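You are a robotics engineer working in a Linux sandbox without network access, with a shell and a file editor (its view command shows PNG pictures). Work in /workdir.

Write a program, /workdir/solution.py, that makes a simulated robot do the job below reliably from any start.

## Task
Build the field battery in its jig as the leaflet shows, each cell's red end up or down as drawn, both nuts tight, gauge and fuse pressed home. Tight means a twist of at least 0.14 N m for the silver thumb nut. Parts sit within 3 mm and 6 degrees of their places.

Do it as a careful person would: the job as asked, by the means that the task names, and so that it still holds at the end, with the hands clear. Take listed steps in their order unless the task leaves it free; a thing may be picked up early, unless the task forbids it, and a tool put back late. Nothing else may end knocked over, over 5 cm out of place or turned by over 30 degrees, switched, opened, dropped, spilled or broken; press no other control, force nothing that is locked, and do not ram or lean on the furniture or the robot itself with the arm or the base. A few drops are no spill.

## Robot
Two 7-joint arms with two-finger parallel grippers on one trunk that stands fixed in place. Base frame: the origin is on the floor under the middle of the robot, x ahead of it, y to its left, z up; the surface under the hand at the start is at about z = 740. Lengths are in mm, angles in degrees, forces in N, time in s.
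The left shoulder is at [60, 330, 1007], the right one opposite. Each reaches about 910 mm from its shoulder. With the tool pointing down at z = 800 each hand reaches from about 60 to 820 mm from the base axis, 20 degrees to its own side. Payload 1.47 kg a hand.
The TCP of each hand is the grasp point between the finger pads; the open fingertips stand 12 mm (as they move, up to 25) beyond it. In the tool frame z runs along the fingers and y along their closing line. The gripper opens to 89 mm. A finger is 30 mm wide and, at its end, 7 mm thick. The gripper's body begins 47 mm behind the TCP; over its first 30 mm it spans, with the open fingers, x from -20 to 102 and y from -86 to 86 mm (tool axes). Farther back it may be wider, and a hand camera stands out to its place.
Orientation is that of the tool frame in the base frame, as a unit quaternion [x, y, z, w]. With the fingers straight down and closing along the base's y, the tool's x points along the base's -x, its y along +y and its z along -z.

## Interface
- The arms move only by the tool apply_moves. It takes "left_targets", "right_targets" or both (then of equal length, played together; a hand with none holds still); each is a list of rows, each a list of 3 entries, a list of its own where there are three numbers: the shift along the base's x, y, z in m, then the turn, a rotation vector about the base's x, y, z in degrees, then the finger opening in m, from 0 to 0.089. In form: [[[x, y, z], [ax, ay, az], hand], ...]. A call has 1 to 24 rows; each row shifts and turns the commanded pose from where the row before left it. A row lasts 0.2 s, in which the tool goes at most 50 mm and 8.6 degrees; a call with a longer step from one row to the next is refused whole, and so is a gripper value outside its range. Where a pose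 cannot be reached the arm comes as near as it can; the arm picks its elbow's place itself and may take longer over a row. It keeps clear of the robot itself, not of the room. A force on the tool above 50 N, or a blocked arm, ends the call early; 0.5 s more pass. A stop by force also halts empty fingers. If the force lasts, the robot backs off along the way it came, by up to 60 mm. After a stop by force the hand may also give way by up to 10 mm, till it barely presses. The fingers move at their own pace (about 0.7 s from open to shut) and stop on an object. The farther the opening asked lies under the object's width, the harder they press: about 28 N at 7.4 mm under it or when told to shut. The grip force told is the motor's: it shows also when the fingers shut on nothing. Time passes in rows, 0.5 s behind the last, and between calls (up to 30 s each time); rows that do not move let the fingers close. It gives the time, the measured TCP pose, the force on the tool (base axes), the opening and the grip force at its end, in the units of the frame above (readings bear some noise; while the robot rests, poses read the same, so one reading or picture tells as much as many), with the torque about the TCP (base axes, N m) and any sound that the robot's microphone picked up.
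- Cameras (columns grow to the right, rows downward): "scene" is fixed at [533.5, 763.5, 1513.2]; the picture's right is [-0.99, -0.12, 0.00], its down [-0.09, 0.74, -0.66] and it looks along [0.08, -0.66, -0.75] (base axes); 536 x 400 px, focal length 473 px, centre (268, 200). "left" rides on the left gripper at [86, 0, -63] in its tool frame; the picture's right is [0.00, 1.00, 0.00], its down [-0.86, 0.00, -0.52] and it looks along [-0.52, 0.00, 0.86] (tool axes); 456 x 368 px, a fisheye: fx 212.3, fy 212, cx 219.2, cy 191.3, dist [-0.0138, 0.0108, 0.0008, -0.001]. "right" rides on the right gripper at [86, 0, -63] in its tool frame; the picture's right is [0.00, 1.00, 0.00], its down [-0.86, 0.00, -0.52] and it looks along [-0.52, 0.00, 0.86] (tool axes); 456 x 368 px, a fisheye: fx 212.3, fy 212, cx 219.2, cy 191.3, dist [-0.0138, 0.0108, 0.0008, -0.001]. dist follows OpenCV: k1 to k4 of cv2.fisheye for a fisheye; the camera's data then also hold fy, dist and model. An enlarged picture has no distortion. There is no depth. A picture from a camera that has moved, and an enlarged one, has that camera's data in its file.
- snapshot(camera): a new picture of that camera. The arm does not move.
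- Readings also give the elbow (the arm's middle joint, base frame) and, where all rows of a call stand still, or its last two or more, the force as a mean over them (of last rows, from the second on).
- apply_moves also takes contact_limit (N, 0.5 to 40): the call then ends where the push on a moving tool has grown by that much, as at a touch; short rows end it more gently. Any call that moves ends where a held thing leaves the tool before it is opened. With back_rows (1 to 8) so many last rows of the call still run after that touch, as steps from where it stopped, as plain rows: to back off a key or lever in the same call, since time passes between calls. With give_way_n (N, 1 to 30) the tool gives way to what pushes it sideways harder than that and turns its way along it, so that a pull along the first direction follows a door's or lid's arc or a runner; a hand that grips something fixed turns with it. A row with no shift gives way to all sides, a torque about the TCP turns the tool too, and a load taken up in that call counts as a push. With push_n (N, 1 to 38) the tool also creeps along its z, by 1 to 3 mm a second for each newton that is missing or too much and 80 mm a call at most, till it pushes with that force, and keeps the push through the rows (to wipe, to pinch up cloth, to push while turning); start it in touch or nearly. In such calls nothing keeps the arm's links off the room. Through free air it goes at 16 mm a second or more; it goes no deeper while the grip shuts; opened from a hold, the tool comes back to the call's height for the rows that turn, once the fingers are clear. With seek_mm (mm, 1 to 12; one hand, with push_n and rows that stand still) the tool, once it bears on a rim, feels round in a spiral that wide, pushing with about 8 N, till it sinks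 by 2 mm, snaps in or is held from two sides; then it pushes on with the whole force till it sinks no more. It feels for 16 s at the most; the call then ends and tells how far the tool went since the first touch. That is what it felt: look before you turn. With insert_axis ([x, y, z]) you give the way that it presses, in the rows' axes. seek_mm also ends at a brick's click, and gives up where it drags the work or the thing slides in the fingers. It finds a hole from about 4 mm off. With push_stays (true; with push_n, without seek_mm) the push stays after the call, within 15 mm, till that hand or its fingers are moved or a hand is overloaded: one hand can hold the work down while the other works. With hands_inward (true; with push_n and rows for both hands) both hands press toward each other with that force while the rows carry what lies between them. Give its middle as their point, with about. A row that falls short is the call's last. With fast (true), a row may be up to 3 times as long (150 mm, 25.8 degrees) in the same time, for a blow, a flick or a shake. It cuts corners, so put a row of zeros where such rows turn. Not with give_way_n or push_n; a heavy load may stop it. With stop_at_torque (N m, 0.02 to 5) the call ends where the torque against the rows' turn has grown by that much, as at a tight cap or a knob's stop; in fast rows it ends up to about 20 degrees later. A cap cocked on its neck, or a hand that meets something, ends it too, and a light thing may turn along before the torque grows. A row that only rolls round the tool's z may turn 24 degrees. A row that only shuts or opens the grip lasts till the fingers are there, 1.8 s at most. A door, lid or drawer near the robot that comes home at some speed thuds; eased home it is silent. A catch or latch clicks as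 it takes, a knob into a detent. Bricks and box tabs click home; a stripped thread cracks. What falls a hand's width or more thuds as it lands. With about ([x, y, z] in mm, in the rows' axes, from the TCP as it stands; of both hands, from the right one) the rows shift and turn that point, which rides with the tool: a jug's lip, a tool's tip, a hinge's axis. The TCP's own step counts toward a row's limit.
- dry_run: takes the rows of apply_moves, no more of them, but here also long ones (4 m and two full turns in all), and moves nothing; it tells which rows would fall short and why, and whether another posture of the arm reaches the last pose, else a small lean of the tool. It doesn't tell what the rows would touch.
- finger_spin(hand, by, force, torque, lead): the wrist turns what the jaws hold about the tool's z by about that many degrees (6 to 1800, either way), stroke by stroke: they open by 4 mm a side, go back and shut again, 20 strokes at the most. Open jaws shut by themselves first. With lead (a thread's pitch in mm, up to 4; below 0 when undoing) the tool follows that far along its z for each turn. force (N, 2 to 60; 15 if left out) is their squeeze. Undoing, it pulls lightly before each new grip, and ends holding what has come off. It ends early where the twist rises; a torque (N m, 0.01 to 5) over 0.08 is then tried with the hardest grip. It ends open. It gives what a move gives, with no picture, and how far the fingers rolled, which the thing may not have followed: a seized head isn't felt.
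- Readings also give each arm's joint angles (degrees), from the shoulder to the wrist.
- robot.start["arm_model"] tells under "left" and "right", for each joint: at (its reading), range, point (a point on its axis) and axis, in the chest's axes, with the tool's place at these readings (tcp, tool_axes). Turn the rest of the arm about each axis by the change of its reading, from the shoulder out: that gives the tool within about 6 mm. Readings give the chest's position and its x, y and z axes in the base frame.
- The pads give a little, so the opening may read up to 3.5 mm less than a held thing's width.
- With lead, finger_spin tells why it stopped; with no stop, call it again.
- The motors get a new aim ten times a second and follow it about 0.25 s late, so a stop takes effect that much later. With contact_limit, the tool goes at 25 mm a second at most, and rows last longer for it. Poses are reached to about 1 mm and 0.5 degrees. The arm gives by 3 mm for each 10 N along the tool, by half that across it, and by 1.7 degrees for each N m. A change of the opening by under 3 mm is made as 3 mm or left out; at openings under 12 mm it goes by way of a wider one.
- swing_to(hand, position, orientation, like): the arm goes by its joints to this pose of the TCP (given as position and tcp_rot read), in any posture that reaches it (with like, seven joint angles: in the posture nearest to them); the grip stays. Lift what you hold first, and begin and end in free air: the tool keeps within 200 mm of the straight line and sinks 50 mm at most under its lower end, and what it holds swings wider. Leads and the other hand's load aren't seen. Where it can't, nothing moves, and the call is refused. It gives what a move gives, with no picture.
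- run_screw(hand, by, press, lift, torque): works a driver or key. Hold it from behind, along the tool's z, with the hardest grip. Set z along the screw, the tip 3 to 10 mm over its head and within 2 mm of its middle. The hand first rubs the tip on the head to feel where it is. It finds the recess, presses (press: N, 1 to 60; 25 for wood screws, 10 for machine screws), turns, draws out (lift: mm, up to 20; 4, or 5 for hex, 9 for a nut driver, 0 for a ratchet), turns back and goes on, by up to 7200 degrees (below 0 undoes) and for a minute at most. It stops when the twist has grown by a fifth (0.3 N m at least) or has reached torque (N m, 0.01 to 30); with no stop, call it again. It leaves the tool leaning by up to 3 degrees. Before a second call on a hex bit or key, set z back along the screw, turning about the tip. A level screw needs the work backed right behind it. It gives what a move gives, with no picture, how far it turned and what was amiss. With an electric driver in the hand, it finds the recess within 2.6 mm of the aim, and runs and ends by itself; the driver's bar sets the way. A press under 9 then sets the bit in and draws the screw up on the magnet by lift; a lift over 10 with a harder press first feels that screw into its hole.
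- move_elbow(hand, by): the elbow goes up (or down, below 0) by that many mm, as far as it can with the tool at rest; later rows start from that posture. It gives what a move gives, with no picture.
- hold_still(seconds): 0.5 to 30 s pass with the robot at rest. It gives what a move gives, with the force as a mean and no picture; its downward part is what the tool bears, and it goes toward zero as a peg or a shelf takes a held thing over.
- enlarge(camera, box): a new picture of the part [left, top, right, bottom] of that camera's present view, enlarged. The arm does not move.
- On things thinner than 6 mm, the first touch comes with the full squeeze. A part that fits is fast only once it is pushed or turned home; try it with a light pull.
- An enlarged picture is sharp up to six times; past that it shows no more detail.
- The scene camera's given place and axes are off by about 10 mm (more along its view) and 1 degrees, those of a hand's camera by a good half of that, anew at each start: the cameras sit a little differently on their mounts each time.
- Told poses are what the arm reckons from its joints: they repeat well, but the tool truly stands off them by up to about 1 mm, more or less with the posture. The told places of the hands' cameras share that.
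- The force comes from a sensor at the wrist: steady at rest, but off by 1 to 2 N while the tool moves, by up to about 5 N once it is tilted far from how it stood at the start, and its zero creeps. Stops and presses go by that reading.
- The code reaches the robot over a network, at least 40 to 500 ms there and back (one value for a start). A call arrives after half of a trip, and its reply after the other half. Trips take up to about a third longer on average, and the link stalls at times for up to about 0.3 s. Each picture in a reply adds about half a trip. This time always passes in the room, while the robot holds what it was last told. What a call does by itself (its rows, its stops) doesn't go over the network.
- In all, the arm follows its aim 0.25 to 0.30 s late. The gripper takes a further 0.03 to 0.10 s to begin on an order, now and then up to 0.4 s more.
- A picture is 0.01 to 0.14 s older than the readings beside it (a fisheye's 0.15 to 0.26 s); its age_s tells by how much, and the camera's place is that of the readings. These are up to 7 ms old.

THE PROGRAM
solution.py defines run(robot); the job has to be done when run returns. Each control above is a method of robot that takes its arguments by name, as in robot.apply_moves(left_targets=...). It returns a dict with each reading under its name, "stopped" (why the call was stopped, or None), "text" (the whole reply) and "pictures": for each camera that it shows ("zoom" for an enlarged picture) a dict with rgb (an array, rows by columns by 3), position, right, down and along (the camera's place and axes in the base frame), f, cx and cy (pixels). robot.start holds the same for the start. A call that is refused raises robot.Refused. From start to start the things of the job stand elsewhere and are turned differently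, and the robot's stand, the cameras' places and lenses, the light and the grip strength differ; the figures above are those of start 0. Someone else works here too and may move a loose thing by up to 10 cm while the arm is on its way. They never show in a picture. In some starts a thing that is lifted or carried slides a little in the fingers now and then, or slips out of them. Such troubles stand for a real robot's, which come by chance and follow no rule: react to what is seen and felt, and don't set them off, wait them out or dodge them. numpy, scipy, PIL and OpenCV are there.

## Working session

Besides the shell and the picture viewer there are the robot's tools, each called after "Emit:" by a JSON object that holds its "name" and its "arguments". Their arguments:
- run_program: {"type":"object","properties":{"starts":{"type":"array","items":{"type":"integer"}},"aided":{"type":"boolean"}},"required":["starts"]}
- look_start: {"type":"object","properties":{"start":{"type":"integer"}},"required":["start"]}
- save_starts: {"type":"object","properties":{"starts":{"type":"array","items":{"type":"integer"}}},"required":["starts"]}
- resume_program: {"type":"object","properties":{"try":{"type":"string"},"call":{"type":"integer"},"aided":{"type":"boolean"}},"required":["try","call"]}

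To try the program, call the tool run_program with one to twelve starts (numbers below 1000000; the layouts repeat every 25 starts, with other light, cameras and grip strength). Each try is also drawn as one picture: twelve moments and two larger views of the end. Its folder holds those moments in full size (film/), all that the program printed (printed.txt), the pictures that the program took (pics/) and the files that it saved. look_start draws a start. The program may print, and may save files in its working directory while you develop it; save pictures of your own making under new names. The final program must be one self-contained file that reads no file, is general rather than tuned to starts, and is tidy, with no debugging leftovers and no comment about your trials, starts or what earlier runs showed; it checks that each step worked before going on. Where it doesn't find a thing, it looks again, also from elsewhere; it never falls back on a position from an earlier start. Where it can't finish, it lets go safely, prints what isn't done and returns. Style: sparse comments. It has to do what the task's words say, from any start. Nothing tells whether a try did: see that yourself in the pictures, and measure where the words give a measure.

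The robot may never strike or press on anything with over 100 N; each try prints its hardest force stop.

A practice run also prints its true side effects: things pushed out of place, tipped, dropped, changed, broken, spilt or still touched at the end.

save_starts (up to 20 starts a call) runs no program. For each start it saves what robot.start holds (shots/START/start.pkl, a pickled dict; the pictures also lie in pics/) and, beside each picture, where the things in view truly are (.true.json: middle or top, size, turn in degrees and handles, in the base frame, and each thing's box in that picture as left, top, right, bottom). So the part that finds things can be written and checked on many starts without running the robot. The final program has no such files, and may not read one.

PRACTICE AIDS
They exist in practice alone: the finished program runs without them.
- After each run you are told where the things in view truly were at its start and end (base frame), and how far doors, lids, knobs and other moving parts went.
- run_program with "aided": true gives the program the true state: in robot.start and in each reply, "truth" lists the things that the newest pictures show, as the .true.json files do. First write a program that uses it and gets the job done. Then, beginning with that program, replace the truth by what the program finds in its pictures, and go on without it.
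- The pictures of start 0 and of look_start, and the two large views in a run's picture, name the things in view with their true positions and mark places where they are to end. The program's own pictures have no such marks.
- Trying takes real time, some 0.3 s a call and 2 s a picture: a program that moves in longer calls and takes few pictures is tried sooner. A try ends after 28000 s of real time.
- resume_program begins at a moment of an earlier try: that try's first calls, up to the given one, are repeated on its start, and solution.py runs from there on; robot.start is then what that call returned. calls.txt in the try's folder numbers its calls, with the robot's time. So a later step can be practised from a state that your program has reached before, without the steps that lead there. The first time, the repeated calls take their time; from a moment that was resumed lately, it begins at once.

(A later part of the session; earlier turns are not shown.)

```bash
cd /workdir; cat src/f_plan.py src/g_bench.py
```

```text
# ---------------------------------------------------------------- planning grasps

TRAVEL = TABLE + 128
PAD = grid((-15.5, 16), (0, 1), 0, 1.0) + np.arange(-30, 0.1)[:, None] * Z
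TILTS = (-30, -20, -10, -5, 0, 5, 10, 15, 20, 30, 40, 45, 50, 60, 70)
NEVER = float("inf")


def hand(pose, opening):
    return Thing(hand_kind(round(opening)), pose)


def stands_round(thing):
    return thing.kind.turns > 2 and abs(thing.pose.R[2, 2]) > 0.7


class Grasp:
    """`hold` is the tool's pose in the part's axes."""

    def __init__(self, hold, width, cost):
        self.hold, self.width, self.cost = hold, width, cost


def grasps(thing):
    """Ways to pinch the thing as it lies, with the tool leaning about the fingers' closing line."""
    kind, pose, found = thing.kind, thing.levelled, []
    up = int(abs(pose.R[2]).argmax())
    height, level = kind.size[up], [i for i in range(3) if i != up]
    depths = {min(height - 1.0, d) for d in (28, 21, 15, 11, 8)}
    offsets = (0, -9, 9, -12, 12, -15, 15, -18, 18) if up != 2 else (0,)
    for i, j in [level] if stands_round(thing) else [level, level[::-1]]:
        width = kind.size[i]
        bulge = height / 2 + 1 if kind.turns > 2 and j == 2 else 0
        for side in () if width > 66 else (90,) if stands_round(thing) else (90, -90):
            yaw = azimuth(pose.R[:, i]) + side
            ahead = rot([0, 0, yaw]) @ X
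            for tilt in TILTS:
                R = tool([0, 0, 0], yaw, tilt).R
                pad = (PAD.reshape(-1, 3) + Z * tip_depth(width)) @ R.T
                low = pad[:, 2].min()
                for depth in depths:
                    along = pad[pad[:, 2] < low + depth - bulge] @ ahead
                    for offset in offsets if len(along) else ():
                        touch = along[abs(along - along.mean() + offset) < kind.size[j] / 2]
                        if len(touch) > 24:
                            p = thing.middle + ahead * (offset - along.mean()) + Z * (height / 2 - depth - low)
                            cost = 0.04 * abs(tilt) + 0.03 * abs(offset) + 25 / np.sqrt(len(touch)) + 0.5 * (tilt < 0)
                            found.append(Grasp(pose.inv @ Pose(p, R), width, cost))
    return found


def raised(pose, part=None):
    """The pose straight above at which the hand, and the part it holds, clear the whole bench."""
    bottom = min(hand(pose, 20).bottom, NEVER if part is None else part.bottom)
    return pose.shifted(Z * max(25.0, TRAVEL - bottom))


class Station:
    """A place where a part is picked up or put down, and what stands round it."""

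    def __init__(self, thing, others, likenesses, spare):
        self.thing, self.spare = thing, spare
        self.poses = [thing.pose @ turn for turn in likenesses]
        cloud = np.concatenate([other.cloud for other in others])
        self.cloud = cloud[np.linalg.norm(cloud - thing.middle, axis=1) < 380]
        self.bottom = thing.bottom

    def strain(self, arm, pose):
        if pose.R[2, 2] > 0.02 or arm.stretch(pose) > REACH or (pose @ CAMERA.p)[2] < self.thing.middle[2] + 40:
            return NEVER
        if is_level(pose) and pose.p[2] < TABLE + 100:
            return NEVER
        top = pose.shifted(Z * (TRAVEL - self.bottom))
        stretch, twist = max(arm.stretch(pose), arm.stretch(top)), arm.attitude(pose)[1]
        if stretch > REACH or arm.stretch(pose) < 260 or abs(twist) > 155:
            return NEVER
        return 0.05 * max(0.0, stretch - 600) + (twist / 100) ** 2

    def crowding(self, pose, width):
        """What the nearness of other things costs, and the opening that goes with it."""
        floor = hand(pose, width).bottom - TABLE
        best = (NEVER, width)
        for spare, cost in zip(self.spare, (0, 0.7, 1.4)) if floor > 0.3 else ():
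            opening = min(OPEN, width + 2 * spare)
            gap = hand(pose, width).gap(self.cloud, 10)
            for lift in (0, 20, 45):
                gap = min(gap, hand(pose.shifted(Z * lift), opening).gap(self.cloud, 10)) if gap > 0.4 else 0
            if gap > 0.4:
                best = min(best, (cost + 5 / gap - 0.5, opening))
            if gap > 6:
                break
        return best

    def admits_arm(self, arm, pose):
        """Whether the arm gets to the pose with its wrist clear of the bench."""
        posture = arm.posture(pose)
        if posture is None:
            return False
        wrist = arm.wrist(posture)
        return wrist[2] > TABLE + 95 and np.linalg.norm(self.cloud - wrist, axis=1).min(initial=NEVER) > 75

    def options(self, arm, grasp):
        options = [(self.strain(arm, pose @ grasp.hold), k) for k, pose in enumerate(self.poses)]
        return sorted(option for option in options if option[0] < NEVER)

    def best(self, arm, grasp, options, limit):
        """The cheapest Stop for this grasp, if one costs less than the limit."""
        best = None
        for strain, k in options:
            if strain >= limit:
                break
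            pose = self.poses[k] @ grasp.hold
            cost, opening = self.crowding(pose, grasp.width)
            if strain + cost < limit and self.admits_arm(arm, pose):
                best, limit = Stop(self.poses[k], opening, strain + cost), strain + cost
        return best


class Stop:
    """The part's pose at a station, in the turn that suits the hand, and how far the fingers open there."""

    def __init__(self, part, opening, cost):
        self.part, self.opening, self.cost = part, opening, cost


class Plan:
    def __init__(self, arm, grasp, stops):
        self.arm, self.grasp, self.stops = arm, grasp, stops
        self.cost = grasp.cost + sum(stop.cost for stop in stops)


def cheapest(arms, holds, stations, limit=30.0):
    """The best arm and grasp that serve all the stations."""
    ranked = []
    for arm in arms:
        for grasp in holds:
            options = []
            for station in stations:
                if all(options):
                    options.append(station.options(arm, grasp))
            if all(options):
                ranked.append((grasp.cost + sum(o[0][0] for o in options), arm, grasp, options))
    best = None
    for least, arm, grasp, options in sorted(ranked, key=lambda r: r[0]):
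        if least >= limit:
            break
        stops, slack = [], limit - least
        for station, choice in zip(stations, options):
            stop = station.best(arm, grasp, choice, slack + choice[0][0])
            if stop is None:
                break
            stops.append(stop)
            slack -= stop.cost - choice[0][0]
        else:
            best = Plan(arm, grasp, stops)
            limit = best.cost
    return best


def pick_station(thing, others):
    return Station(thing, others, thing.kind.likenesses() if stands_round(thing) else [Pose()], (8, 5, 3))


def place_station(thing, others):
    return Station(thing, others, thing.kind.likenesses(), (4, 2.2))


def meeting(giver, hold_a, taker, hold_b, point):
    """A pose of a cell in mid-air, and the taker's hold on it, that both hands reach without touching."""
    def ranked(arm, poses):
        costs = [(0.02 * norm(arm.attitude(p)[0]) + (arm.attitude(p)[1] / 90) ** 2 + 0.05 * max(0, arm.stretch(p) - 590), k)
                 for k, p in enumerate(poses) if arm.within_reach(p) and arm.stretch(p) > 300 and p.R[2, 2] < 0.2]
        return sorted(costs)[:6]

    found, turns = [], CELL.likenesses()
    toward_giver = np.sign((hold_a.p - CELL.middle)[2])
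    for swing in (-30, -15, 0, 15, 30):
        for pitch in (-20, 0, 20):
            R = rot([0, 0, giver.sign * toward_giver * 90 + swing]) @ rot([0, 90 + pitch, 0])
            poses = [Pose(point - R @ CELL.middle, R) @ turn for turn in turns]
            for cost_a, a in ranked(giver, [p @ hold_a for p in poses]):
                for cost_b, b in ranked(taker, [p @ hold_b for p in poses]):
                    found.append((cost_a + cost_b, poses[a], poses[b]))
    for _, a, b in sorted(found, key=lambda f: f[0])[:200]:
        giving, taking = hand(a @ hold_a, 34), hand(b @ hold_b, 34)
        if taking.gap(giving.cloud) > 7 and all(arm.posture(h.pose) is not None for arm, h in ((giver, giving), (taker, taking))):
            return a, b
    return None


def poking(arms, point, obstacle):
    """The arm and the pose with the least lean in which the shut fingers bear on the point from above."""
    for tilt in range(0, 61, 5):
        found, tip = [], [-14.5 * (tilt > 0), 0, tip_depth(0)]
        for arm in arms:
            R = tool(point, azimuth(point - arm.shoulder), tilt).R
            pose = Pose(point - R @ tip, R)
            if 280 < arm.stretch(pose) and max(arm.stretch(pose), arm.stretch(raised(pose))) < REACH - 15:
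                if hand(pose, 0).gap(obstacle) > 8 and arm.posture(pose) is not None:
                    found.append((arm, pose))
        if found:
            return min(found, key=lambda f: f[0].stretch(f[1]))
    raise Trouble("no hand can press there")

# ---------------------------------------------------------------- knowing the bench

SPOTS = ((0, -180), (220, -160), (220, 80), (-210, -170), (-380, -110), (-290, 90))


def facing(arm, eye, target, roll):
    """A tool pose whose camera looks at the target from `eye`, or from as near to it as the arm gets."""
    for _ in range(40):
        d = unit(target - eye)
        R = rot(unit(np.cross(-Z, d)) * between(-Z, d)) @ tool(eye, azimuth(eye - arm.shoulder) + roll, 20).R
        pose = Pose(eye - R @ CAMERA.p, R)
        if 280 < arm.stretch(pose) < REACH - 25:
            break
        eye = eye + 15 * unit((eye - arm.shoulder) * [1, 1, 0]) * np.sign(400 - arm.stretch(pose))
    return pose


def square(frame, x, y, half_x, half_y, heights=(0,)):
    return frame @ [[x + i * half_x, y + j * half_y, z] for i in (-1, 1) for j in (-1, 1) for z in heights]


def calibrate(arm):
    """Learn where the camera truly sits from its view of the open fingers; true if they show clearly."""
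    kind, tcp, slack = fingers_kind(arm.width), arm.pose, (8, 8, 8, 1, 1, 1)
    views = [arm.zoom(tcp @ points) for points in (kind.cloud, *kind.shape.solids)]
    for view in views:
        view.fingers = []
    camera = views[0].pose
    rough = [sweep(views[0], Thing(kind, tcp.shifted(depth * camera.R[:, 2])), [0], 18, (), camera.R) for depth in range(-26, 27, 2)]
    fingers = max(rough, key=lambda f: agreement(views[:1], settle(views[:1], f, slack, (6, 4, 3, 2), (), tcp.R)))
    settle(views, fingers, slack, axes=tcp.R)
    log("cal", round(agreement(views, fingers), 2), CAMERA.inv @ fingers.pose.inv @ camera)
    if agreement(views, fingers) < 0.82:
        return False
    arm.camera = fingers.pose.inv @ camera
    return True


def parking_place(arm):
    return tool([260, arm.sign * 630, 1120], arm.sign * 50)


class Bench:
    """Where everything stands, and the ways of the two arms between it."""

    def __init__(self, robot):
        self.link = Link(robot)
        self.arms = [Arm(self.link, "right"), Arm(self.link, "left")]
        self.frame = self.jig = self.leaflet = None
        self.fixed, self.loose, self.built = [], [], []
        self.asides = cycle((0, 50, -50))

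    def other(self, arm):
        return self.arms[arm is self.arms[0]]

    def handiest(self, point):
        return min(self.arms, key=lambda arm: abs(norm((point - arm.shoulder)[:2]) - 500))

    def things(self, but=None):
        return [t for t in self.fixed + self.built + self.loose if t is not but]

    def clear(self, arm, path, margin):
        """Whether the hand and its load keep away from the leaflet and the other hand along the path."""
        other = self.other(arm)
        cloud = np.concatenate([t.cloud for t in (self.leaflet, hand(other.pose, other.width)) if t])
        moving = [hand(pose, arm.width) for pose in path] + [arm.carried(pose) for pose in path if arm.load]
        return all(thing.gap(cloud) >= margin for thing in moving)

    def headroom(self, arm, pose):
        lowest = min(t.bottom for t in [hand(pose, 20)] + ([arm.carried(pose)] if arm.load else []))
        return lowest - max([TRAVEL] + [t.top + 15 for t in self.loose if t.propped])

    def above(self, arm, pose, headroom=0.0):
        return pose.shifted(Z * max(0.0, headroom - self.headroom(arm, pose)))

    def drawn_back(self, arm, pose, by):
        return pose.shifted(by * (0.4 * Z - unit(self.frame.R[:, 1] + unit((pose.p - arm.shoulder) * [1, 1, 0]))))

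    def rise(self, arm):
        top = self.above(arm, arm.pose)
        if not arm.at(top, 1):
            arm.move(top, step=20)

    def glide_over(self, arm, goal):
        """Go by rows, round the leaflet and the other hand."""
        for first, last in ((0, 0), (70, 0), (0, 70), (70, 70), (140, 140), (210, 210), (-70, -70)):
            stops = [arm.pose, self.drawn_back(arm, arm.pose, first), self.drawn_back(arm, goal, last), goal]
            legs = [arm.glide(a, b) for a, b, wanted in zip(stops, stops[1:], (first, True, last)) if wanted]
            path = [self.above(arm, pose) for leg in legs for pose in leg]
            if all(map(arm.within_reach, path[:-1])) and self.clear(arm, path[:-1], 8):
                return arm.move(*path, goal, rest=2)

    def swing_over(self, arm, goal):
        """Go by the joints, well above the bench, which also brings the elbow up."""
        def aloft(pose):
            poses = [self.drawn_back(arm, self.above(arm, pose, 60), by) for by in (0, 70, 150)]
            return [p for p in poses if 260 < arm.stretch(p) < REACH - 10]

        for start in aloft(arm.pose):
            if not arm.at(start):
                arm.move(start)
            for end in aloft(goal):
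                posture = arm.posture(end)
                way = [] if posture is None else arm.swing_way(posture)
                if way and min(self.headroom(arm, pose) for pose in way) > 10 and self.clear(arm, way, 24):
                    try:
                        arm.swing(end, posture)
                    except Refusal:
                        log("REFUSED")
                        continue
                    return arm.move(goal, rest=2)
        log("NOSWING")

    def travel(self, arm, goal, alone=True):
        """Go over the bench to a pose in free air."""
        if alone:
            self.park(self.other(arm))
        self.rise(arm)
        awkward = any(norm(p.p - parking_place(arm).p) < 10 or is_level(p) for p in (arm.pose, goal)) or abs(arm.joints[2]) > 60
        for way in (self.swing_over, self.glide_over) if awkward and not arm.at(goal, 20) else (self.glide_over, self.swing_over):
            way(arm, goal)
            if arm.at(goal) and arm.wrist(arm.joints)[2] > goal.p[2] - 15:
                return
        raise Trouble(f"the {arm.side} hand does not get to its place")

    def park(self, arm):
        if not arm.at(parking_place(arm), 10):
            self.travel(arm, parking_place(arm), False)

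    def hover(self, arm, x, y, z, tilt):
        pose = tool([x, arm.sign * y, z], 0, tilt)
        with suppress(Refusal):
            arm.swing(pose, arm.posture(pose))
        arm.play(arm.still(4))

    def calibrate_cameras(self):
        for arm in self.arms:
            for x, y in ((560, 200), (560, 420), (620, 150)):
                self.hover(arm, x, y, 1010, 35)
                if calibrate(arm):
                    break
            else:
                raise Trouble(f"the {arm.side} camera does not show its fingers clearly")

    def look_from(self, arm, eye, target, roll=0.0):
        """Turn the camera on the target, as far as the arm gets there."""
        pose = facing(arm, self.frame @ eye, self.frame @ target, roll)
        if arm.posture(pose) is not None:
            with suppress(Trouble):
                self.travel(arm, pose)

    def find_jig(self):
        """Set the bench's frame on the jig; returns close views of it and wide ones round it."""
        for x, y in ((420, 300), (480, 150), (330, 480)):
            for arm in self.arms:
                self.hover(arm, x, y, 1080, 31)
            score, rough = max((spot_jig(arm.snapshot()) for arm in self.arms), key=lambda f: f[0])
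            log("jig", round(score, 2))
            if score < 0.18:
                continue
            self.frame, arm, views, wide = rough, self.handiest(rough.p), [], []
            for aside in (130, 0, -130):
                self.look_from(arm, (aside, -110, 270), (0, 0, 0))
                views.append(arm.zoom(square(rough, 0, 0, 120, 50, (0, 60))))
                wide += [arm.snapshot()] if aside else []
            jig = Thing(JIG, spot_jig(views[1], rough.p, 60, 1.5, rough.yaw + np.arange(-8, 9))[1])
            self.frame = settle(views, jig, (5, 5, 0, 0, 0, 2), (8, 6, 4, 3, 3, 3)).pose
            log(round(agreement(views, jig, (), 2), 2), self.frame)
            if agreement(views, jig, (), 2) > 0.55:
                return [take_grey(view, self.frame) for view in views], [take_grey(view, self.frame) for view in wide]
        raise Trouble("no jig is to be seen")

    def bench_views(self, spots, aside=0.0):
        """Pictures of spots on the bench, each from above and aslant."""
        views = []
        for arm in sorted(self.arms, key=lambda arm: arm.at(parking_place(arm), 10)):
            for x, y in (spot for spot in spots if self.handiest(self.frame @ [*spot, 0]) is arm):
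                side = np.copysign(1, x)
                for dx, dy, z, roll in ((aside, -70, 340, 0), (aside - 190 * side, -130 - abs(aside), 300, 70 * side)):
                    self.look_from(arm, (x + dx, y + dy, z), (x, y, 0), roll)
                    views.append(take_grey(arm.zoom(square(self.frame, x, y, 150, 125), 0), self.frame))
        return views

    def survey(self):
        self.calibrate_cameras()
        views, wide = self.find_jig()
        self.jig = max((Thing(JIG, self.frame @ turn) for turn in JIG.likenesses()), key=lambda jig: markings(views, jig))
        self.leaflet = spot_leaflet(wide, self.frame)
        self.fixed = [self.jig, self.leaflet]
        views += self.bench_views(SPOTS)
        for kind in (RACK, TRAY):
            self.fixed += find(views, kind, (self.frame, *BENCH), self.fixed, 1, [self.jig])
        self.take_stock(views)
        self.search()

    def missing(self, kind):
        return COUNTS[kind] - sum(t.kind is kind for t in self.loose + self.built)

    def take_stock(self, views):
        """Look in the views for all the parts that are not accounted for."""
        for kind in filter(self.missing, COUNTS):
            self.loose += find(views, kind, (self.frame, *BENCH), self.fixed + self.built, self.missing(kind),
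                               [self.jig] + self.loose)

    def look_round(self, kind, place):
        """Look for a missing part round this place, also on top of other things."""
        if self.missing(kind):
            x, y, _ = self.frame.inv @ place
            half = 125 + kind.size.max() / 2
            region = (self.frame, (x - half, x + half), (y - half, y + half))
            thing = find_astray(self.bench_views([(x, y)], next(self.asides)), kind, region, self.things())
            if thing:
                thing.vouched = True
                self.loose.append(thing)

    def search(self):
        """Go over the whole bench again, from other places, while any part is missing."""
        for aside in (60, -60):
            if any(map(self.missing, COUNTS)):
                log("\nsearch")
                views = self.bench_views(SPOTS, aside)
                if aside < 0:
                    self.loose = [thing for thing in self.loose if thing.propped]
                self.take_stock(views)
            for kind in COUNTS:
                for thing in self.fixed:
                    if thing.kind is not LEAFLET:
                        self.look_round(kind, thing.middle)
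```

```bash
cd /workdir; cat src/h_hand.py src/i_nuts.py
```

```text
# ---------------------------------------------------------------- handling parts

def total(route):
    return sum(plan.cost for plan in route)


class Handling(Bench):
    def route(self, thing, goal, others):
        """One plan that takes the thing to the goal, or two that meet in mid-air; None if there is neither."""
        pick, place = pick_station(thing, others), place_station(goal, others)
        routes = [[cheapest(self.arms, grasps(thing), [pick, place])]]
        if thing.kind is CELL and thing.pose.R[2, 2] * goal.pose.R[2, 2] < -0.5:
            routes = [[cheapest([arm], grasps(thing), [pick]), cheapest([self.other(arm)], grasps(goal), [place])]
                      for arm in self.arms]
        return min((route for route in routes if all(route)), key=total, default=None)

    def choose(self, goal):
        """The loose part that gets to the goal most easily, and its route; None if none gets there at one go."""
        for likeness in (1, 0, -1):
            routes = [(thing, self.route(thing, goal, self.things(but=thing))) for thing in self.loose
                      if thing.kind is goal.kind and round(thing.pose.R[2, 2] * goal.pose.R[2, 2]) == likeness]
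            if any(route for _, route in routes):
                return min((r for r in routes if r[1]), key=lambda r: total(r[1]))
        return None

    def free_places(self, kind, others, most):
        """Poses in which a part can rest on bare table, the handiest places first."""
        cloud = np.concatenate([other.cloud for other in others])
        cloud = cloud[cloud[:, 2] < TABLE + 80, :2]
        spots = (self.frame @ grid((-400, 261), (-240, 61), 0, 20.0)).reshape(-1, 3)
        room = np.array([np.linalg.norm(cloud - spot[:2], axis=1).min() for spot in spots]) - norm(kind.size[:2]) / 2
        cost = np.linalg.norm(spots - [540, 0, TABLE], axis=1) + 8 * np.maximum(0, 45 - room)
        cost[room < 8] = NEVER
        for _ in range(most):
            if cost.min() < NEVER:
                spot = spots[cost.argmin()]
                cost[np.linalg.norm(spots - spot, axis=1) < 70] = NEVER
                yield [kind.resting(rest, *spot[:2], yaw) for rest in kind.rests for yaw in range(0, 360, 45)]

    def shift(self, thing, goal=None, later=()):
        """Lay a loose part on free table, with a route to the goal and clear of what comes later; false if there is no way."""
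        others = self.things(but=thing)
        pick, holds, found = pick_station(thing, others), grasps(thing), []
        for poses in self.free_places(thing.kind, others, 6):
            for staged in (Thing(thing.kind, pose) for pose in poses):
                plan = cheapest(self.arms, holds, [pick, pick_station(staged, [*others, *later])])
                onward = plan and (self.route(staged, goal, others) if goal else [plan])
                if onward:
                    found.append([plan, *onward])
            if found:
                plan = min(found, key=total)[0]
                self.pick(plan, thing)
                self.put_down(plan.arm, plan.stops[1])
                return True
        return False

    def sight(self, arm, thing, span, least=0.45):
        """Measure a thing again from where the hand now is; returns the picture, or None if it is not there."""
        view, covers = take_grey(arm.zoom(thing.cloud, 6 + 2 * span), self.frame), self.things(but=thing)
        turns = [0] if stands_round(thing) else np.linspace(-span, span, 9)
        seen = sweep(view, Thing(thing.kind, thing.pose), turns, span, covers)
        settle([view], seen, (5, 5, 1, 2, 2, 5) if thing.propped else (5, 5, 0, 0, 0, 5), (6, 4, 3, 2), covers)
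        log(f"s{agreement([view], seen, covers, 2):.2f}")
        if agreement([view], seen, covers, 2) < least:
            return None
        thing.pose = seen.pose
        return view

    def recognise(self, arm, thing):
        """Make sure from above that a loose part lies as it is thought to."""
        self.loose.remove(thing)
        view = self.sight(arm, thing, 7, 0.75 if thing.kind is CELL and not thing.vouched else 0.45)
        if not view:
            raise Astray(thing, "is not as it was")
        turned = thing.kind in (CELL, GAUGE, FUSE) and not thing.propped and other_way_round(view, thing, self.things())
        if turned:
            self.loose.append(turned)
            raise Trouble(f"the {thing.kind.name} lies the other way round")

    def pick(self, plan, thing):
        arm, grasp, stop = plan.arm, plan.grasp, plan.stops[0]
        thing.pose, arm.opening = stop.part, stop.opening
        pose = thing.pose @ grasp.hold
        log("\npick", thing.kind.name, arm.side, round(plan.cost, 1), "tilt", round(between(pose.R[:, 2], -Z)))
        self.travel(arm, self.above(arm, raised(pose)))
        self.recognise(arm, thing)
        clearance = thing.top + 8 - hand(pose, stop.opening).bottom
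        for upper, lower, span in ((clearance + 15, clearance, 2.5), (clearance, 3, 2), (3, 2, 0)):
            pose = thing.pose @ grasp.hold
            arm.move(pose.shifted(Z * upper), pose.shifted(Z * lower), rest=2, contact_limit=6)
            if not arm.at(pose.shifted(Z * lower)):
                raise Astray(thing, "cannot be reached")
            if span and not self.sight(arm, thing, span):
                raise Astray(thing, "does not show between the fingers")
        if arm.move(pose, step=1, contact_limit=3)["stopped"]:
            arm.move(arm.aim.shifted(Z * 1.2))
        view = arm.close_on(grasp.width) and self.sight(arm, thing, 4 if thing.propped else 2)
        if not view:
            arm.grip(stop.opening)
            raise Astray(thing, "was missed by the fingers")
        arm.load = Load(arm, thing, view)
        arm.move(arm.aim.shifted(Z * 20), step=10)
        self.rise(arm)

    def lower(self, arm, pose, beyond=5):
        """Let the held part down until it bears; returns how far that is above the tool's `pose`."""
        if arm.pose.p[2] - pose.p[2] > 4:
            arm.move(arm.aim.shifted(Z * (pose.p[2] + 3 - arm.pose.p[2])), step=2.5, contact_limit=5)
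        if arm.pose.p[2] - pose.p[2] < 4.5:
            arm.move(arm.aim.shifted(Z * (pose.p[2] - beyond - arm.pose.p[2])), step=1, contact_limit=3)
        log("end", round(arm.pose.p[2] - pose.p[2], 1))
        return arm.pose.p[2] - pose.p[2]

    def put_down(self, arm, stop):
        log("put down")
        self.travel(arm, self.above(arm, stop.part @ arm.load.hold))
        arm.load.check(arm.zoom(arm.carried().cloud))
        arm.move((stop.part @ arm.load.hold).shifted(Z * 35), step=20)
        self.lower(arm, stop.part @ arm.load.hold, 20)
        self.loose.append(Thing(arm.load.kind, stop.part))
        arm.let_go(stop.opening)
        self.rise(arm)

    def lay_aside(self, arm):
        """Lay whatever the hand holds on a free part of the table."""
        kind, others = arm.load.kind, self.things()
        for poses in self.free_places(kind, others, 12):
            stations = [pick_station(Thing(kind, pose.shifted(Z * lift) @ turn), others)
                        for pose in poses for turn in kind.likenesses()[:2] for lift in (0, 6)]
            plans = [cheapest([arm], [Grasp(arm.load.hold, arm.width + 1, 0)], [station]) for station in stations]
            if any(plans):
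                return self.put_down(arm, min(filter(None, plans), key=lambda plan: plan.cost).stops[0])
        raise Trouble(f"there is no place to lay the {kind.name} down")

    def empty(self, arm):
        """Lay the hand's load aside or, failing that, set it down right below."""
        if arm.load:
            with suppress(Trouble):
                self.lay_aside(arm)
        if arm.load:
            arm.move(arm.pose.shifted(Z * (TABLE - 3 - arm.carried().bottom)), step=4, contact_limit=3)
            arm.let_go(arm.width + 12)
            self.rise(arm)

    def hand_over(self, giver, taker, grasp):
        """Pass a cell from one hand to the other, which takes it by its other end."""
        points = sorted((self.frame @ [x, -110, 250] for x in range(-150, 251, 50)), key=lambda p: abs(p[1]))
        found = next(filter(None, (meeting(giver, giver.load.hold, taker, grasp.hold, p) for p in points[:4])), None)
        if not found:
            raise Trouble("the hands cannot meet")
        given, taken = found
        self.travel(giver, given @ giver.load.hold)
        giver.load.confirm(giver.zoom(giver.carried().cloud))
        away = unit(given.R[:, 2] * (grasp.hold.p - CELL.middle)[2])
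        cell = Thing(CELL, giver.carried().pose @ given.inv @ taken)
        taker.opening = 34
        self.travel(taker, (cell.pose @ grasp.hold).shifted(110 * away), False)

        def measure(span):
            view, covers = taker.zoom(cell.cloud, 6 + 2 * span), [hand(giver.pose, giver.width + 1)]
            sweep(view, cell, [0], span, covers, view.pose.R)
            settle([view], cell, (2, 2, 0.5, 1, 1, 0), (8, 6, 4, 3, 2), covers, cell.pose.R)
            log(f"h{agreement([view], cell, covers, 2):.2f}")
            return view, agreement([view], cell, covers, 2)

        try:
            for distance, span in ((35, 6), (0, 2)):
                taker.move((cell.pose @ grasp.hold).shifted(distance * away), rest=2, contact_limit=6)
                giver.check_grip()
                if measure(span)[1] < 0.65:
                    raise Trouble("the cell does not show to the other hand")
            taker.move(cell.pose @ grasp.hold)
            if not taker.close_on(grasp.width):
                raise Trouble("the other hand missed the cell")
        except Trouble:
            taker.grip(34)
            taker.move(taker.pose.shifted(110 * away), step=20)
            raise
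        giver.let_go(34)
        giver.play(giver.still(2), loaded=True)
        taker.load = Load(taker, cell, measure(3)[0])
        giver.move(giver.pose.shifted(-110 * away), step=20)
        self.park(giver)

# ---------------------------------------------------------------- turning nuts

PITCH = 0.8
LID_TOP = TABLE + 96.5
TIGHT, FIRM = 0.15, 0.2


class Wrench:
    """A hand that turns a nut about its stud in strokes, from the yaw `first` clockwise to `last`."""

    def __init__(self, arm, nut, tilt):
        self.arm, self.nut = arm, nut
        R, corner = tool([0, 0, 0], 0, tilt).R, [-15.5, 0, tip_depth(NUT.size[0])]
        self.hold = Pose([min(7, tilt / 2) - 15.5, 0, 3] - R @ corner, R)
        self.first = self.last = self.yaw = self.zero = 0.0

    def pose(self, yaw):
        lead = PITCH * wrap(yaw - (self.first + self.last) / 2) / 360
        return flat(*self.nut.pose.p[:2], LID_TOP + lead, yaw) @ self.hold

    def widen(self, obstacle):
        """Find the widest stroke that the arm reaches, and return its angle."""
        arm, heading = self.arm, azimuth(self.nut.middle - self.arm.shoulder)
        good = np.array([yaw for yaw in heading + np.arange(-120, 121, 5)
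                         if 280 < arm.stretch(self.pose(yaw)) < REACH - 4 and hand(self.pose(yaw), 34).gap(obstacle) > 8])
        run = max(np.split(good, np.flatnonzero(np.diff(good) > 6) + 1), key=len)
        if len(run) < 2:
            return 0.0
        self.yaw, half = (run[0] + run[-1]) / 2, min(80, (run[-1] - run[0]) / 2)
        self.first, self.last = self.yaw + half, self.yaw - half
        poses = [self.pose(self.first), self.pose(self.last), raised(self.pose(self.yaw))]
        return 2 * half * all(arm.stretch(p) < REACH and arm.posture(p) is not None for p in poses)

    def turn(self, yaw, **options):
        path = [self.pose(a) for a in np.linspace(self.yaw, yaw, int(abs(yaw - self.yaw) / 8) + 2)[1:]]
        stopped = self.arm.move(*path, loaded=self.arm.opening < NUT.size[0], **options)["stopped"]
        middle = (self.first + self.last) / 2
        self.yaw = middle + wrap(self.arm.pose.yaw - middle) if stopped else yaw
        return stopped

    def twist(self):
        lever = (self.arm.pose.p - self.nut.middle) / 1000
        return self.arm.reading("moment")[2] + np.cross(lever, self.arm.force)[2] - self.zero

    def regrip(self, opening):
        self.arm.grip(30)
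        self.turn(self.first, rest=3)
        self.zero += self.twist()
        self.arm.grip(opening)
        if abs(self.arm.width - NUT.size[0] + 1) > 3:
            self.arm.grip(34)
            raise Trouble("the nut is not between the fingers")

    @property
    def is_down(self):
        """Whether the nut has had about the turns that bring it down on the lid."""
        return self.nut.pose.p[2] < LID_TOP + 1.5

    def run_down(self, most=8 * 360):
        """Turn with a light grip until the nut bears or has gone `most` degrees."""
        turned, snags = 0.0, 0
        while turned < most - 1:
            self.regrip(NUT.size[0] - 5)
            stopped = self.turn(max(self.last, self.first + turned - most), stop_at_torque=0.09)
            turned += self.first - self.yaw
            self.nut.pose.p[2] = max(LID_TOP, self.nut.pose.p[2] - PITCH * (self.first - self.yaw) / 360)
            log(f"{self.first - self.yaw:.0f}{'!' if stopped else ''}/{norm(self.arm.force):.0f}")
            if stopped and self.is_down:
                break
            snags = snags + 1 if stopped else 0
            if snags > 2:
                raise Trouble("a nut sticks on its stud")
        log("ran", round(turned))

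    def start(self):
        """Turn the nut well onto its thread, short of the lid."""
        height = self.nut.pose.p[2]
        self.run_down((height - LID_TOP - 1) / PITCH * 360)
        if not self.arm.is_anchored(2):
            self.nut.pose.p[2] = height
            raise Trouble("a nut does not catch its thread")

    def wring(self):
        """One stroke with the hardest grip, in small steps; returns the greatest twist met."""
        self.regrip(0)
        peak = 0.0
        while self.yaw - 3 >= self.last and peak < FIRM:
            self.turn(self.yaw - 3)
            peak = max(peak, self.twist())
        log(f"wrung {self.first - self.yaw:.0f} {peak:.2f} {self.arm.reading('grasp_force')}")
        return peak

    def tighten(self):
        peaks = []
        while len(peaks) < 8:
            peaks.append(self.wring())
            if peaks[-1] >= FIRM or sum(peak >= TIGHT for peak in peaks) >= 3:
                return
            if peaks[-1] < 0.06:
                self.run_down(4 * 360)
        raise Trouble("a nut does not get tight")


def wrench_for(arms, nut, obstacle):
    """The way to turn the nut that has a useful stroke with the least lean."""
    for least in (90, 40):
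        for tilt in range(0, 36, 5):
            wrenches = [Wrench(arm, nut, tilt) for arm in arms]
            strokes = [wrench.widen(obstacle) for wrench in wrenches]
            if max(strokes) >= least:
                return wrenches[int(np.argmax(strokes))]
    raise Trouble("no hand can turn the nut")
```

```bash
cd /workdir; cat src/j_job.py; cat hook.py probe.py an.py
```

```text
# ---------------------------------------------------------------- the job

class Step:
    """A part, its seat in the jig, the part that guides it, and how far above its seat it meets that part."""

    def __init__(self, kind, seat, guide, entry):
        self.kind, self.seat, self.guide, self.entry = kind, seat, guide, entry

    def goal(self, jig):
        return Thing(self.kind, jig.pose @ self.seat)


STACK = [Step(CELL, flat(x, y, 8), JIG, 13) for x, y in CUPS[0:2] + CUPS[4:6]]
STACK += [Step(CELL, Pose([x, y, 73], OVERTURNED), JIG, 13) for x, y in CUPS[2:4] + CUPS[6:8]]
STACK += [Step(FRAME, flat(0, 0, 60), JIG, 48.5)]
STACK += [Step(kind, flat(x, 0, 73), FRAME, 5) for kind, x in ((RED, -54), (BLUE, 0), (BLACK, 54))]
STACK += [Step(LID, flat(0, 0, 87), JIG, 21.5)]
STACK += [Step(NUT, flat(x, 0, 101.5), LID, 7) for x in (-STUD, STUD)]
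PLUGS = [Step(GAUGE, flat(22, 0, 98.7), LID, 6.2), Step(FUSE, flat(-36, 0, 98), LID, 6.5)]


class Target:
    """Where the held part has to go; it follows the part that guides it as that is measured anew."""

    def __init__(self, arm, part, guide, entry):
        self.arm, self.entry = arm, entry
        self.guide = Thing(guide.kind, guide.pose)
        self.seat = guide.pose.inv @ part

    @property
    def part(self):
        return self.guide.pose @ self.seat

    def over(self, height):
        return (self.part @ self.arm.load.hold).shifted(Z * height)

    @property
    def height(self):
        return self.arm.pose.p[2] - self.over(0).p[2]


def is_seated(thing, goal):
    off = thing.middle - goal.middle
    turned = min(norm(rotvec((goal.pose @ turn).R @ thing.pose.R.T)) for turn in goal.kind.likenesses())
    return thing.kind is goal.kind and norm(off[:2]) < 4 and abs(off[2]) < 5 and turned < 13


def persist(action, *arguments):
    """Try an action up to three times."""
    for _ in range(2):
        try:
            return action(*arguments)
        except Trouble as trouble:
            log("\nTROUBLE", trouble)
            continue
    return action(*arguments)


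class Job(Handling):
    def align(self, arm, target):
        """Measure the held part and the part that guides it in one picture."""
        guide, wide = target.guide, arm.load.kind.size[0] > 100
        view = arm.zoom(np.r_[arm.carried().cloud, guide.cloud if wide else square(target.part, 0, 0, 45, 35)])
        arm.load.confirm(view)
        covers = [arm.carried()] + [t for t in self.things() if t.kind is not guide.kind]
        slack = (2, 2, 1, 0.1, 0.1, 1) if wide else (2, 2, 0, 0, 0, 1)
        starts = [guide, sweep(view, Thing(guide.kind, guide.pose), [0], 2.5, covers)]
        fits = [settle([view], start, slack, covers=covers) for start in starts]
        guide.pose = max(fits, key=lambda fit: agreement([view], fit, covers, 1.5)).pose
        log(f"a{agreement([view], guide, covers, 1.5):.2f}")

    def approach(self, arm, target):
        """Bring the held part to just above its mouth."""
        self.align(arm, target)
        arm.move(target.over(target.entry + 15), target.over(target.entry + 5), rest=2, contact_limit=6)
        self.align(arm, target)
        arm.move(target.over(target.entry + 3))

    def drop_in(self, arm, target):
        self.approach(arm, target)
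        arm.move(target.over(target.entry - 4), step=1, contact_limit=3)
        log("in", round(target.height - target.entry, 1))
        if target.height > target.entry - 2.5:
            arm.play(arm.still(2), push_n=8, seek_mm=3, insert_axis=[0, 0, -1])
            log("SEEK", (arm.pose.p - target.over(0).p).round(1))
        return -4 < self.lower(arm, target.over(0)) < min(4, target.entry / 2)

    def over_studs(self, arm, target):
        """Feel a long part onto the studs, one end after the other."""
        aside = -75 * self.frame.R[:, 1] - 35 * unit(target.over(0).R[:, 0] * [1, 1, 0])
        self.travel(arm, self.above(arm, target.over(target.entry + 20).shifted(aside)))
        self.align(arm, target)
        arm.move(target.over(target.entry + 20))
        tips = target.part.shifted(Z * target.entry)
        far = X * np.sign((tips.inv @ (arm.pose @ CAMERA.p))[0])

        def pose(a, b):
            a, b = a + far * STUD, b - far * STUD
            return tips @ Pose(a, rot(unit(np.cross(far, a - b)) * between(far, a - b))) @ Pose(-far * STUD) @ arm.load.hold

        def sinks(up, down):
            arm.move(up, step=3, rest=3)
            free = arm.force
            arm.move(down, step=1.5, rest=4)
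            log(f"t{(arm.force - free)[2]:.1f}")
            if arm.force[2] - free[2] < 0.8:
                return True
            arm.move(up, step=3, rest=2)
            arm.load.confirm(arm.zoom(arm.carried().cloud))
            return False

        rings = [(0, 0)] + [(rot([0, 0, 360 * i / n]) @ X * r)[:2] for r, n in ((0.9, 6), (1.8, 12)) for i in range(n)]
        for x, y in rings:
            if sinks(pose([x, y, 2.5], [x, y, 9]), pose([x, y, -3], [x, y, 3.5])):
                for swing in (0, 0.8, -0.8, 1.6, -1.6, 2.4, -2.4):
                    if sinks(pose([x, y, -3], [x, y + swing, 2.5]), pose([x, y, -3], [x, y + swing, -3])):
                        return abs(self.lower(arm, target.over(0))) < 3
        return False

    def push_in(self, arm, target):
        self.approach(arm, target)
        arm.bear_down(19, target.over(-4).p[2])
        if target.height > target.entry - 2.5:
            arm.play(arm.still(2), push_n=19, seek_mm=2, insert_axis=[0, 0, -1])
            log("SEEK", (arm.pose.p - target.over(0).p).round(1))
        return target.height < target.entry - 2.5 and arm.is_anchored(2.5)

    def insert(self, arm, stop, step):
        target = Target(arm, stop.part, next(t for t in self.things() if t.kind is step.guide), step.entry)
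        way = self.over_studs if step.kind in (FRAME, LID) else self.push_in if step in PLUGS else self.drop_in
        for _ in range(3):
            if way != self.over_studs:
                self.travel(arm, self.above(arm, target.over(step.entry + 20)))
            if way(arm, target):
                self.built.append(Thing(step.kind, stop.part))
                arm.let_go(stop.opening)
                self.rise(arm)
                return self.confirm(arm, self.built[-1])
            arm.move(arm.aim.shifted(Z * (step.entry + 8 - target.height)), step=5)
        raise Trouble(f"the {step.kind.name} does not go into its place")

    def confirm(self, arm, part):
        """Look whether a part has stayed where it was put, and the right way round."""
        place, view = part.pose, self.sight(arm, part, 2)
        if not view or part.kind in (CELL, GAUGE) and other_way_round(view, part, self.things(but=part)):
            self.built.remove(part)
            raise Astray(part, "does not show in its place")
        part.pose = place

    def advance(self, step):
        """Take a part one move toward its place; true once it is there."""
        goal = step.goal(self.jig)
        for thing in self.loose:
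            if is_seated(thing, goal):
                log("SEATED")
                self.loose.remove(thing)
                self.built.append(goal)
                return True
        if any(self.shift(thing) for thing in self.loose if thing.propped):
            return False
        found = self.choose(goal)
        if not found:
            if any(self.shift(thing, goal) for thing in self.loose if thing.kind is step.kind):
                return False
            self.loose = [thing for thing in self.loose if thing.kind is not step.kind]
            raise Trouble(f"there is no way to bring a {step.kind.name} to its place")
        thing, route = found
        first, last = route[0], route[-1]
        self.pick(first, thing)
        if last is not first:
            self.hand_over(first.arm, last.arm, last.grasp)
        self.insert(last.arm, last.stops[-1], step)
        return True

    def clear_way(self):
        """Move a part that the pack would put out of reach; true if there is none."""
        pack = [step.goal(self.jig) for step in STACK]
        blocked = (thing for thing in self.loose if thing.kind is not CELL
                   and not cheapest(self.arms, grasps(thing), [pick_station(thing, self.things(but=thing) + pack)]))
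        return not any(self.shift(thing, later=pack) for thing in blocked)

    def recover(self, trouble):
        """Empty the hands and find again what has gone astray."""
        for action in (self.rise, self.empty):
            for arm in self.arms:
                action(arm)
        if isinstance(trouble, Astray):
            for place in trouble.places:
                self.look_round(trouble.kind, place)
        self.search()

    def persevere(self, action, *arguments):
        """Repeat an action until it reports success, and put right what goes wrong in between."""
        trouble = None
        for _ in range(12):
            try:
                if trouble:
                    self.recover(trouble)
                trouble = None
                if action(*arguments):
                    return
            except Trouble as new:
                log("\nTROUBLE", new)
                note("trouble", self)
                trouble = new
        raise trouble or Trouble("it takes too many moves")

    def work_nut(self, nut, actions):
        """Bring the fingers down round a nut on its stud and turn it as the actions say."""
        wrench = wrench_for(self.arms, nut, self.leaflet.cloud)
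        arm = wrench.arm
        log("\nnut", arm.side, round(between(wrench.hold.R[:, 2], -Z)), round(wrench.first - wrench.last))
        arm.opening = 34
        self.travel(arm, raised(wrench.pose(wrench.yaw)))
        try:
            for height, span in ((19, 3), (0, 2)):
                if not self.sight(arm, nut, span):
                    raise Trouble("a nut is not on its stud")
                if arm.move(wrench.pose(wrench.yaw).shifted(Z * height), rest=2, contact_limit=5)["stopped"]:
                    raise Trouble("something is in the way to a nut")
            try:
                for action in actions:
                    action(wrench)
            finally:
                arm.grip(34)
                wrench.turn((wrench.first + wrench.last) / 2)
        finally:
            self.rise(arm)

    def fasten(self):
        """Draw the nuts down in turn, as one alone would tip the lid up."""
        a, b = (thing for thing in self.built if thing.kind is NUT)
        for nut, actions in ((a, [Wrench.start]), (b, [Wrench.run_down]), (a, [Wrench.run_down, Wrench.tighten]),
                             (b, [Wrench.tighten]), (a, [Wrench.tighten])):
            persist(self.work_nut, nut, actions)

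    def press_home(self, part):
        """Press on a plug with the shut fingers until it sinks no more."""
        top = part.pose @ (Z * part.kind.size[2])
        arm, pose = poking(self.arms, top, self.leaflet.cloud)
        arm.opening = 0
        self.travel(arm, raised(pose))
        arm.move(pose.shifted(Z * 12), step=10, rest=2)
        arm.move(pose.shifted(-4 * Z), step=1.5, contact_limit=2)
        pressed = arm.bear_down(24, pose.p[2] - 6)
        height = arm.pose.p[2] - pose.p[2]
        log("\npress", arm.side, round(between(pose.R[:, 2], -Z)), round(height, 1))
        self.rise(arm)
        if not pressed or height > 2:
            raise Trouble(f"the {part.kind.name} does not go home")

    def plug(self, step):
        self.persevere(self.advance, step)
        persist(self.press_home, self.built[-1])

    def inspect(self):
        arm = self.handiest(self.frame.p)
        self.look_from(arm, (0, -90, 290), (0, 0, 95))
        for part in self.built[-4:]:
            if not self.sight(arm, part, 2):
                raise Trouble(f"the {part.kind.name} does not show in its place")

    def tasks(self):
        return [("finding the parts", self.survey),
                ("making room", partial(self.persevere, self.clear_way)),
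                *((step.kind.name, partial(self.persevere, self.advance, step)) for step in STACK),
                ("tightening the nuts", self.fasten),
                *((step.kind.name, partial(self.plug, step)) for step in PLUGS),
                ("the last look", self.inspect)]

    def withdraw(self):
        """Put down what the hands still hold and take them clear."""
        for action in (self.rise, self.empty, self.park) if self.frame else ():
            for arm in self.arms:
                with suppress(Trouble):
                    action(arm)


def run(robot):
    job = Job(robot)
    tasks = job.tasks()
    for done, (_, task) in enumerate(tasks):
        try:
            task()
        except Exception as trouble:
            print(f"Stopped: {trouble}. Not done: {', '.join(name for name, _ in tasks[done:])}.")
            break
    else:
        print("The battery is built.")
    job.withdraw()


import pickle as _pk, time as _time
LOG=dict(views=[],fits=[],calls=[],marks=[]); _N=[0]; _T0=_time.time()
def _P(p): return (p.p.copy(),p.R.copy())
def _TH(t): return (t.kind.name,)+_P(t.pose)+(t.propped,t.vouched)
_call=Link.call
def _hcall(self,name,**a):
    _N[0]+=1
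    try: r=_call(self,name,**a)
    except Trouble as e:
        LOG['calls'].append(dict(n=_N[0],name=name,args=a,refused=str(e))); raise
    LOG['calls'].append(dict(n=_N[0],name=name,args=a,reply={k:v for k,v in r.items() if k not in('pictures','arm_model')})); return r
Link.call=_hcall
_view=Arm.view
def _hview(self,pic):
    v=_view(self,pic)
    if pic is not self.lens:
        v.n=_N[0]; LOG['views'].append(dict(n=v.n,side=self.side,pic={k:x for k,x in pic.items() if k!='rgb'},tcp=_P(self.pose),width=self.width,camera=_P(self.camera)))
    return v
Arm.view=_hview
_settle=settle; _QUIET=[0]
def settle(views,thing,*a,**k):
    b=_TH(thing); r=_settle(views,thing,*a,**k)
    if not _QUIET[0]:
        cov=k.get('covers',a[2] if len(a)>2 else ())
        LOG['fits'].append(dict(at=_N[0],views=[v.n for v in views],before=b,after=_TH(thing),covers=[_TH(c) for c in cov if c is not thing],slack=a[0] if a else k.get('slack')))
    return r
_find=find
def find(*a,**k):
    _QUIET[0]+=1
    try: return _find(*a,**k)
    finally: _QUIET[0]-=1
_fa=find_astray
def find_astray(views,kind,region,things):
    _QUIET[0]+=1
    try: t=_fa(views,kind,region,things)
    finally: _QUIET[0]-=1
    LOG.setdefault('astray',[]).append(dict(views=[v.n for v in views],kind=kind.name,region=(_P(region[0]),)+tuple(region[1:]),things=[_TH(x) for x in things],found=t and _TH(t))); return t
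def log(*a):
    LOG['text']=LOG.get('text','')+' '.join(str(x) for x in a)+' '
    if a and str(a[0]).startswith('\n'): LOG['text']+=f'@{_N[0]} '
def note(tag,job=None,**k):
    st=None if job is None or job.frame is None else dict(frame=_P(job.frame),fixed=[_TH(t) for t in job.fixed],loose=[_TH(t) for t in job.loose],built=[_TH(t) for t in job.built],done=getattr(job,'done',0),arms=[dict(camera=_P(a.camera),opening=a.opening,load=a.load and dict(kind=a.load.kind.name,hold=_P(a.load.hold),width=a.load.width)) for a in job.arms])
    LOG['marks'].append(dict(n=_N[0],tag=tag,state=st,wall=_time.time()-_T0,**k)); dump()
def dump(): _pk.dump(LOG,open('log.pkl','wb'))
_RES=None
def begin(robot):
    if _RES is None:
        LOG['start']={k:v for k,v in robot.start.items() if k!='pictures'}; LOG['lens']={s:{k:v for k,v in robot.start['pictures'][s].items() if k!='rgb'} for s in('left','right')}
        return Job(robot),0
    S=_RES['start']; LOG['start']={k:v for k,v in S.items() if k!='pictures'}; LOG['lens']={s:dict(p) for s,p in S['pictures'].items()}
    for p in S['pictures'].values(): p['rgb']=np.zeros((368,456,3),np.uint8)
    class R:
        start=S
        def __getattr__(s,n): return getattr(robot,n)
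    b=Job(R()); b.link.state=_RES['last']; st=_RES['mark']['state']; _N[0]=_RES['mark']['n']
    K={k.name:k for k in list(globals().values()) if isinstance(k,Kind)}
    b.frame=Pose(*st['frame']); b.fixed,b.loose,b.built=([Thing(K[t[0]],Pose(t[1],t[2]),*t[3:4]) for t in st[k]] for k in('fixed','loose','built')); b.jig,b.leaflet=b.fixed[:2]
    for a,s in zip(b.arms,st['arms']):
        a.camera=Pose(*s['camera']); a.opening=s['opening']; a.aim=a.pose; L=s['load']
        if L: a.load=Load.__new__(Load); a.load.__dict__.update(arm=a,kind=K[L['kind']],hold=Pose(*L['hold']),look=K[L['kind']],width=L['width'],down=np.array([0,0,1.]),last_held=a.pose.p)
    b.done=st['done']
    note('survey',b); return b,b.done
def run(robot):
    b,k=begin(robot)
    try:
        for i,(name,task) in list(enumerate(b.tasks()))[k:]:
            if i==20: log('\nlast')
            task(); b.done=i+1; note('survey' if i==0 else f'step{i}',b)
        print('DONE')
    except Trouble as e: print('GAVE UP at',len(b.built),e); log('\nGAVE UP',e); note('end',b)
    except Exception:
        import traceback; log('\n',traceback.format_exc()); note('end',b); print('CRASH',traceback.format_exc()[-300:]); return
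    try: b.withdraw()
    finally: dump()
from dev import *
KINDS={k.name:k for k in list(globals().values()) if isinstance(k,Kind)}
exec(open('/workdir/v/ray.py').read()); KINDS['hand']=hand_kind(19); KINDS['fingers']=fingers_kind(88.8); os.system('rm -f v/z.png v/y.png')
NAMES={'lithium cell':CELL,'orange frame':FRAME,'red contact block':RED,'blue contact block':BLUE,'black contact block':BLACK,'pack lid':LID,'silver thumb nut':NUT,'pack fuse':FUSE}
def TH(t): return Thing(KINDS[t[0]],Pose(t[1],t[2]),*t[3:4])
def truth(s):
    T={}
    for c in ['scene','left','right']:
        for t in json.load(open(f'/workdir/shots/{s%25}/pics/000_{c}.true.json'))['things']: T[(t['name'],tuple(t['centre']))]=t
    return list(T.values())
class Run:
    def __init__(s,n,start=None):
        s.dir=glob.glob(f'/workdir/runs/{n:03d}*')[0] if start is None else f'/workdir/runs/{n:03d}_start{start}'
        s.start=start; s.log=pickle.load(open(s.dir+'/log.pkl','rb')); s.V={v['n']:v for v in s.log['views']}; s.calls={c['n']:c for c in s.log['calls']}; s.marks=s.log['marks']; s.fits=s.log['fits']
    def view(s,n,camera=None):
        v=s.V[n]; f=sorted((f for f in glob.glob(f'{s.dir}/pics/*.png') if '/000_' not in f),key=lambda f:int(f.split('/')[-1].split('_')[0]))[::-1][list(s.V)[::-1].index(n)]
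        pic=dict(v['pic'],rgb=cv2.imread(f)[...,::-1].copy()); t=Pose(*v['tcp'])
        w=View(pic,t@(camera or (Pose(*v['camera']) if 'camera' in v else CAMERA.nudged(v['mount']))),[Thing(hand_kind(round(v['width']+1),False),t)]); w.n=n; w.tcp=t; w.side=v['side']; return w
    def tcp(s,n,side):
        r=s.calls[n]['reply']; return Pose(r[side+'_position'],Rotation.from_quat(r[side+'_tcp_rot']).as_matrix())
    def trace(s,a=0,b=9999):
        for n,c in s.calls.items():
            if a<=n<=b:
                for m in s.marks:
                    if m['n']==n-1: print('  --',m['tag'])
                A=c['args']; r=c.get('reply',{})
                if c['name'] in('enlarge','snapshot'): print(n,c['name']); continue
                side='left' if 'left_targets' in A or A.get('hand')=='left' else 'right'; rows=A.get(side+'_targets',[])
                o={k:v for k,v in A.items() if not k.endswith('targets') and k not in('hand','position','orientation','like')}
                d=np.sum([x[0] for x in rows],0)*1000 if rows else np.zeros(3); w=np.sum([x[1] for x in rows],0) if rows else np.zeros(3)
                if not r: print(n,c['name'],'REFUSED',c['refused']); continue
                L=lambda v,k=1: ','.join(f'{x:.{k}f}' for x in v)
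                print(n,c['name'][:5],side[0],len(rows),f"d={L(d)} w={norm(w):.0f} g={rows[-1][2]*1000 if rows else 0:.0f}",o or '',f"> {L(r[side+'_position'])} F={L(r[side+'_wrist_force'])} M={L(r[side+'_moment'],2)} w={r[side+'_gripper_width']} g={r[side+'_grasp_force']}",(r['stopped'] or '')[:70])
    def show(s,ns,cols=3,scale=1,gamma=.8,out='v/z.png',overlay=True):
        ims=[]
        for n in ns:
            v=s.view(n); F=[f for f in s.fits if n in f['views']] if overlay else []; im=draw(v,[],scale,gamma=gamma,label=str(n))
            for f in F:
                P,uv,_=visible_edges(v,TH(f['after']),[TH(c) for c in f['covers']])
                for u in uv: cv2.circle(im,tuple(np.round(((u+.5)*scale-.5)*8).astype(int)),4,(0,255,255),-1,cv2.LINE_AA,3)
            ims.append(im)
        save(out,mont(ims,cols))
    def stock(s):
        st=[m for m in s.marks if m['tag']=='survey'][0]['state']; T=truth(s.start); J=Pose(*st['frame']); out=f'{s.start} J{J.p[:2].round(1)}{J.yaw:.1f}'
        for t,d in zip(st['fixed']+st['loose'],st['dbg']):
            t=TH(t); tt=[u for u in T if NAMES[u['name']] is t.kind]
            e=min([np.r_[t.middle-u['centre']+(t.kind is LID)*4.5*Z,abs(between(t.pose.R[:,2],Z)-u['tilt'])] for u in tt],key=norm) if tt else None
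            if d: out+=f' {t.kind.name[:3]}{d[0]}'+('' if e is None else f'/{norm(e):.0f}' if norm(e)<5 else f'/BAD{norm(e):.0f}{(J.inv@t.middle).round()[:2]}')
        print(out)
def restore(r,tag,n=None):
    "an offline Job in the state of a mark"
    m=[m for m in r.marks if m['tag']==tag][-1]; st=m['state']
    class R: start=load(r.start%25)
    b=Job(R); b.frame=Pose(*st['frame']); b.fixed,b.loose,b.built=([TH(t) for t in st[k]] for k in('fixed','loose','built')); b.jig,b.leaflet=b.fixed[:2]
    for a,s in zip(b.arms,st['arms']): a.camera=Pose(*s['camera']) if 'camera' in s else CAMERA.nudged(s['mount']); a.opening=s['opening']
    b.link.state=[c['reply'] for k,c in r.calls.items() if k<=(n or m['n']) and 'left_position' in c.get('reply',{})][-1]
    return b
```

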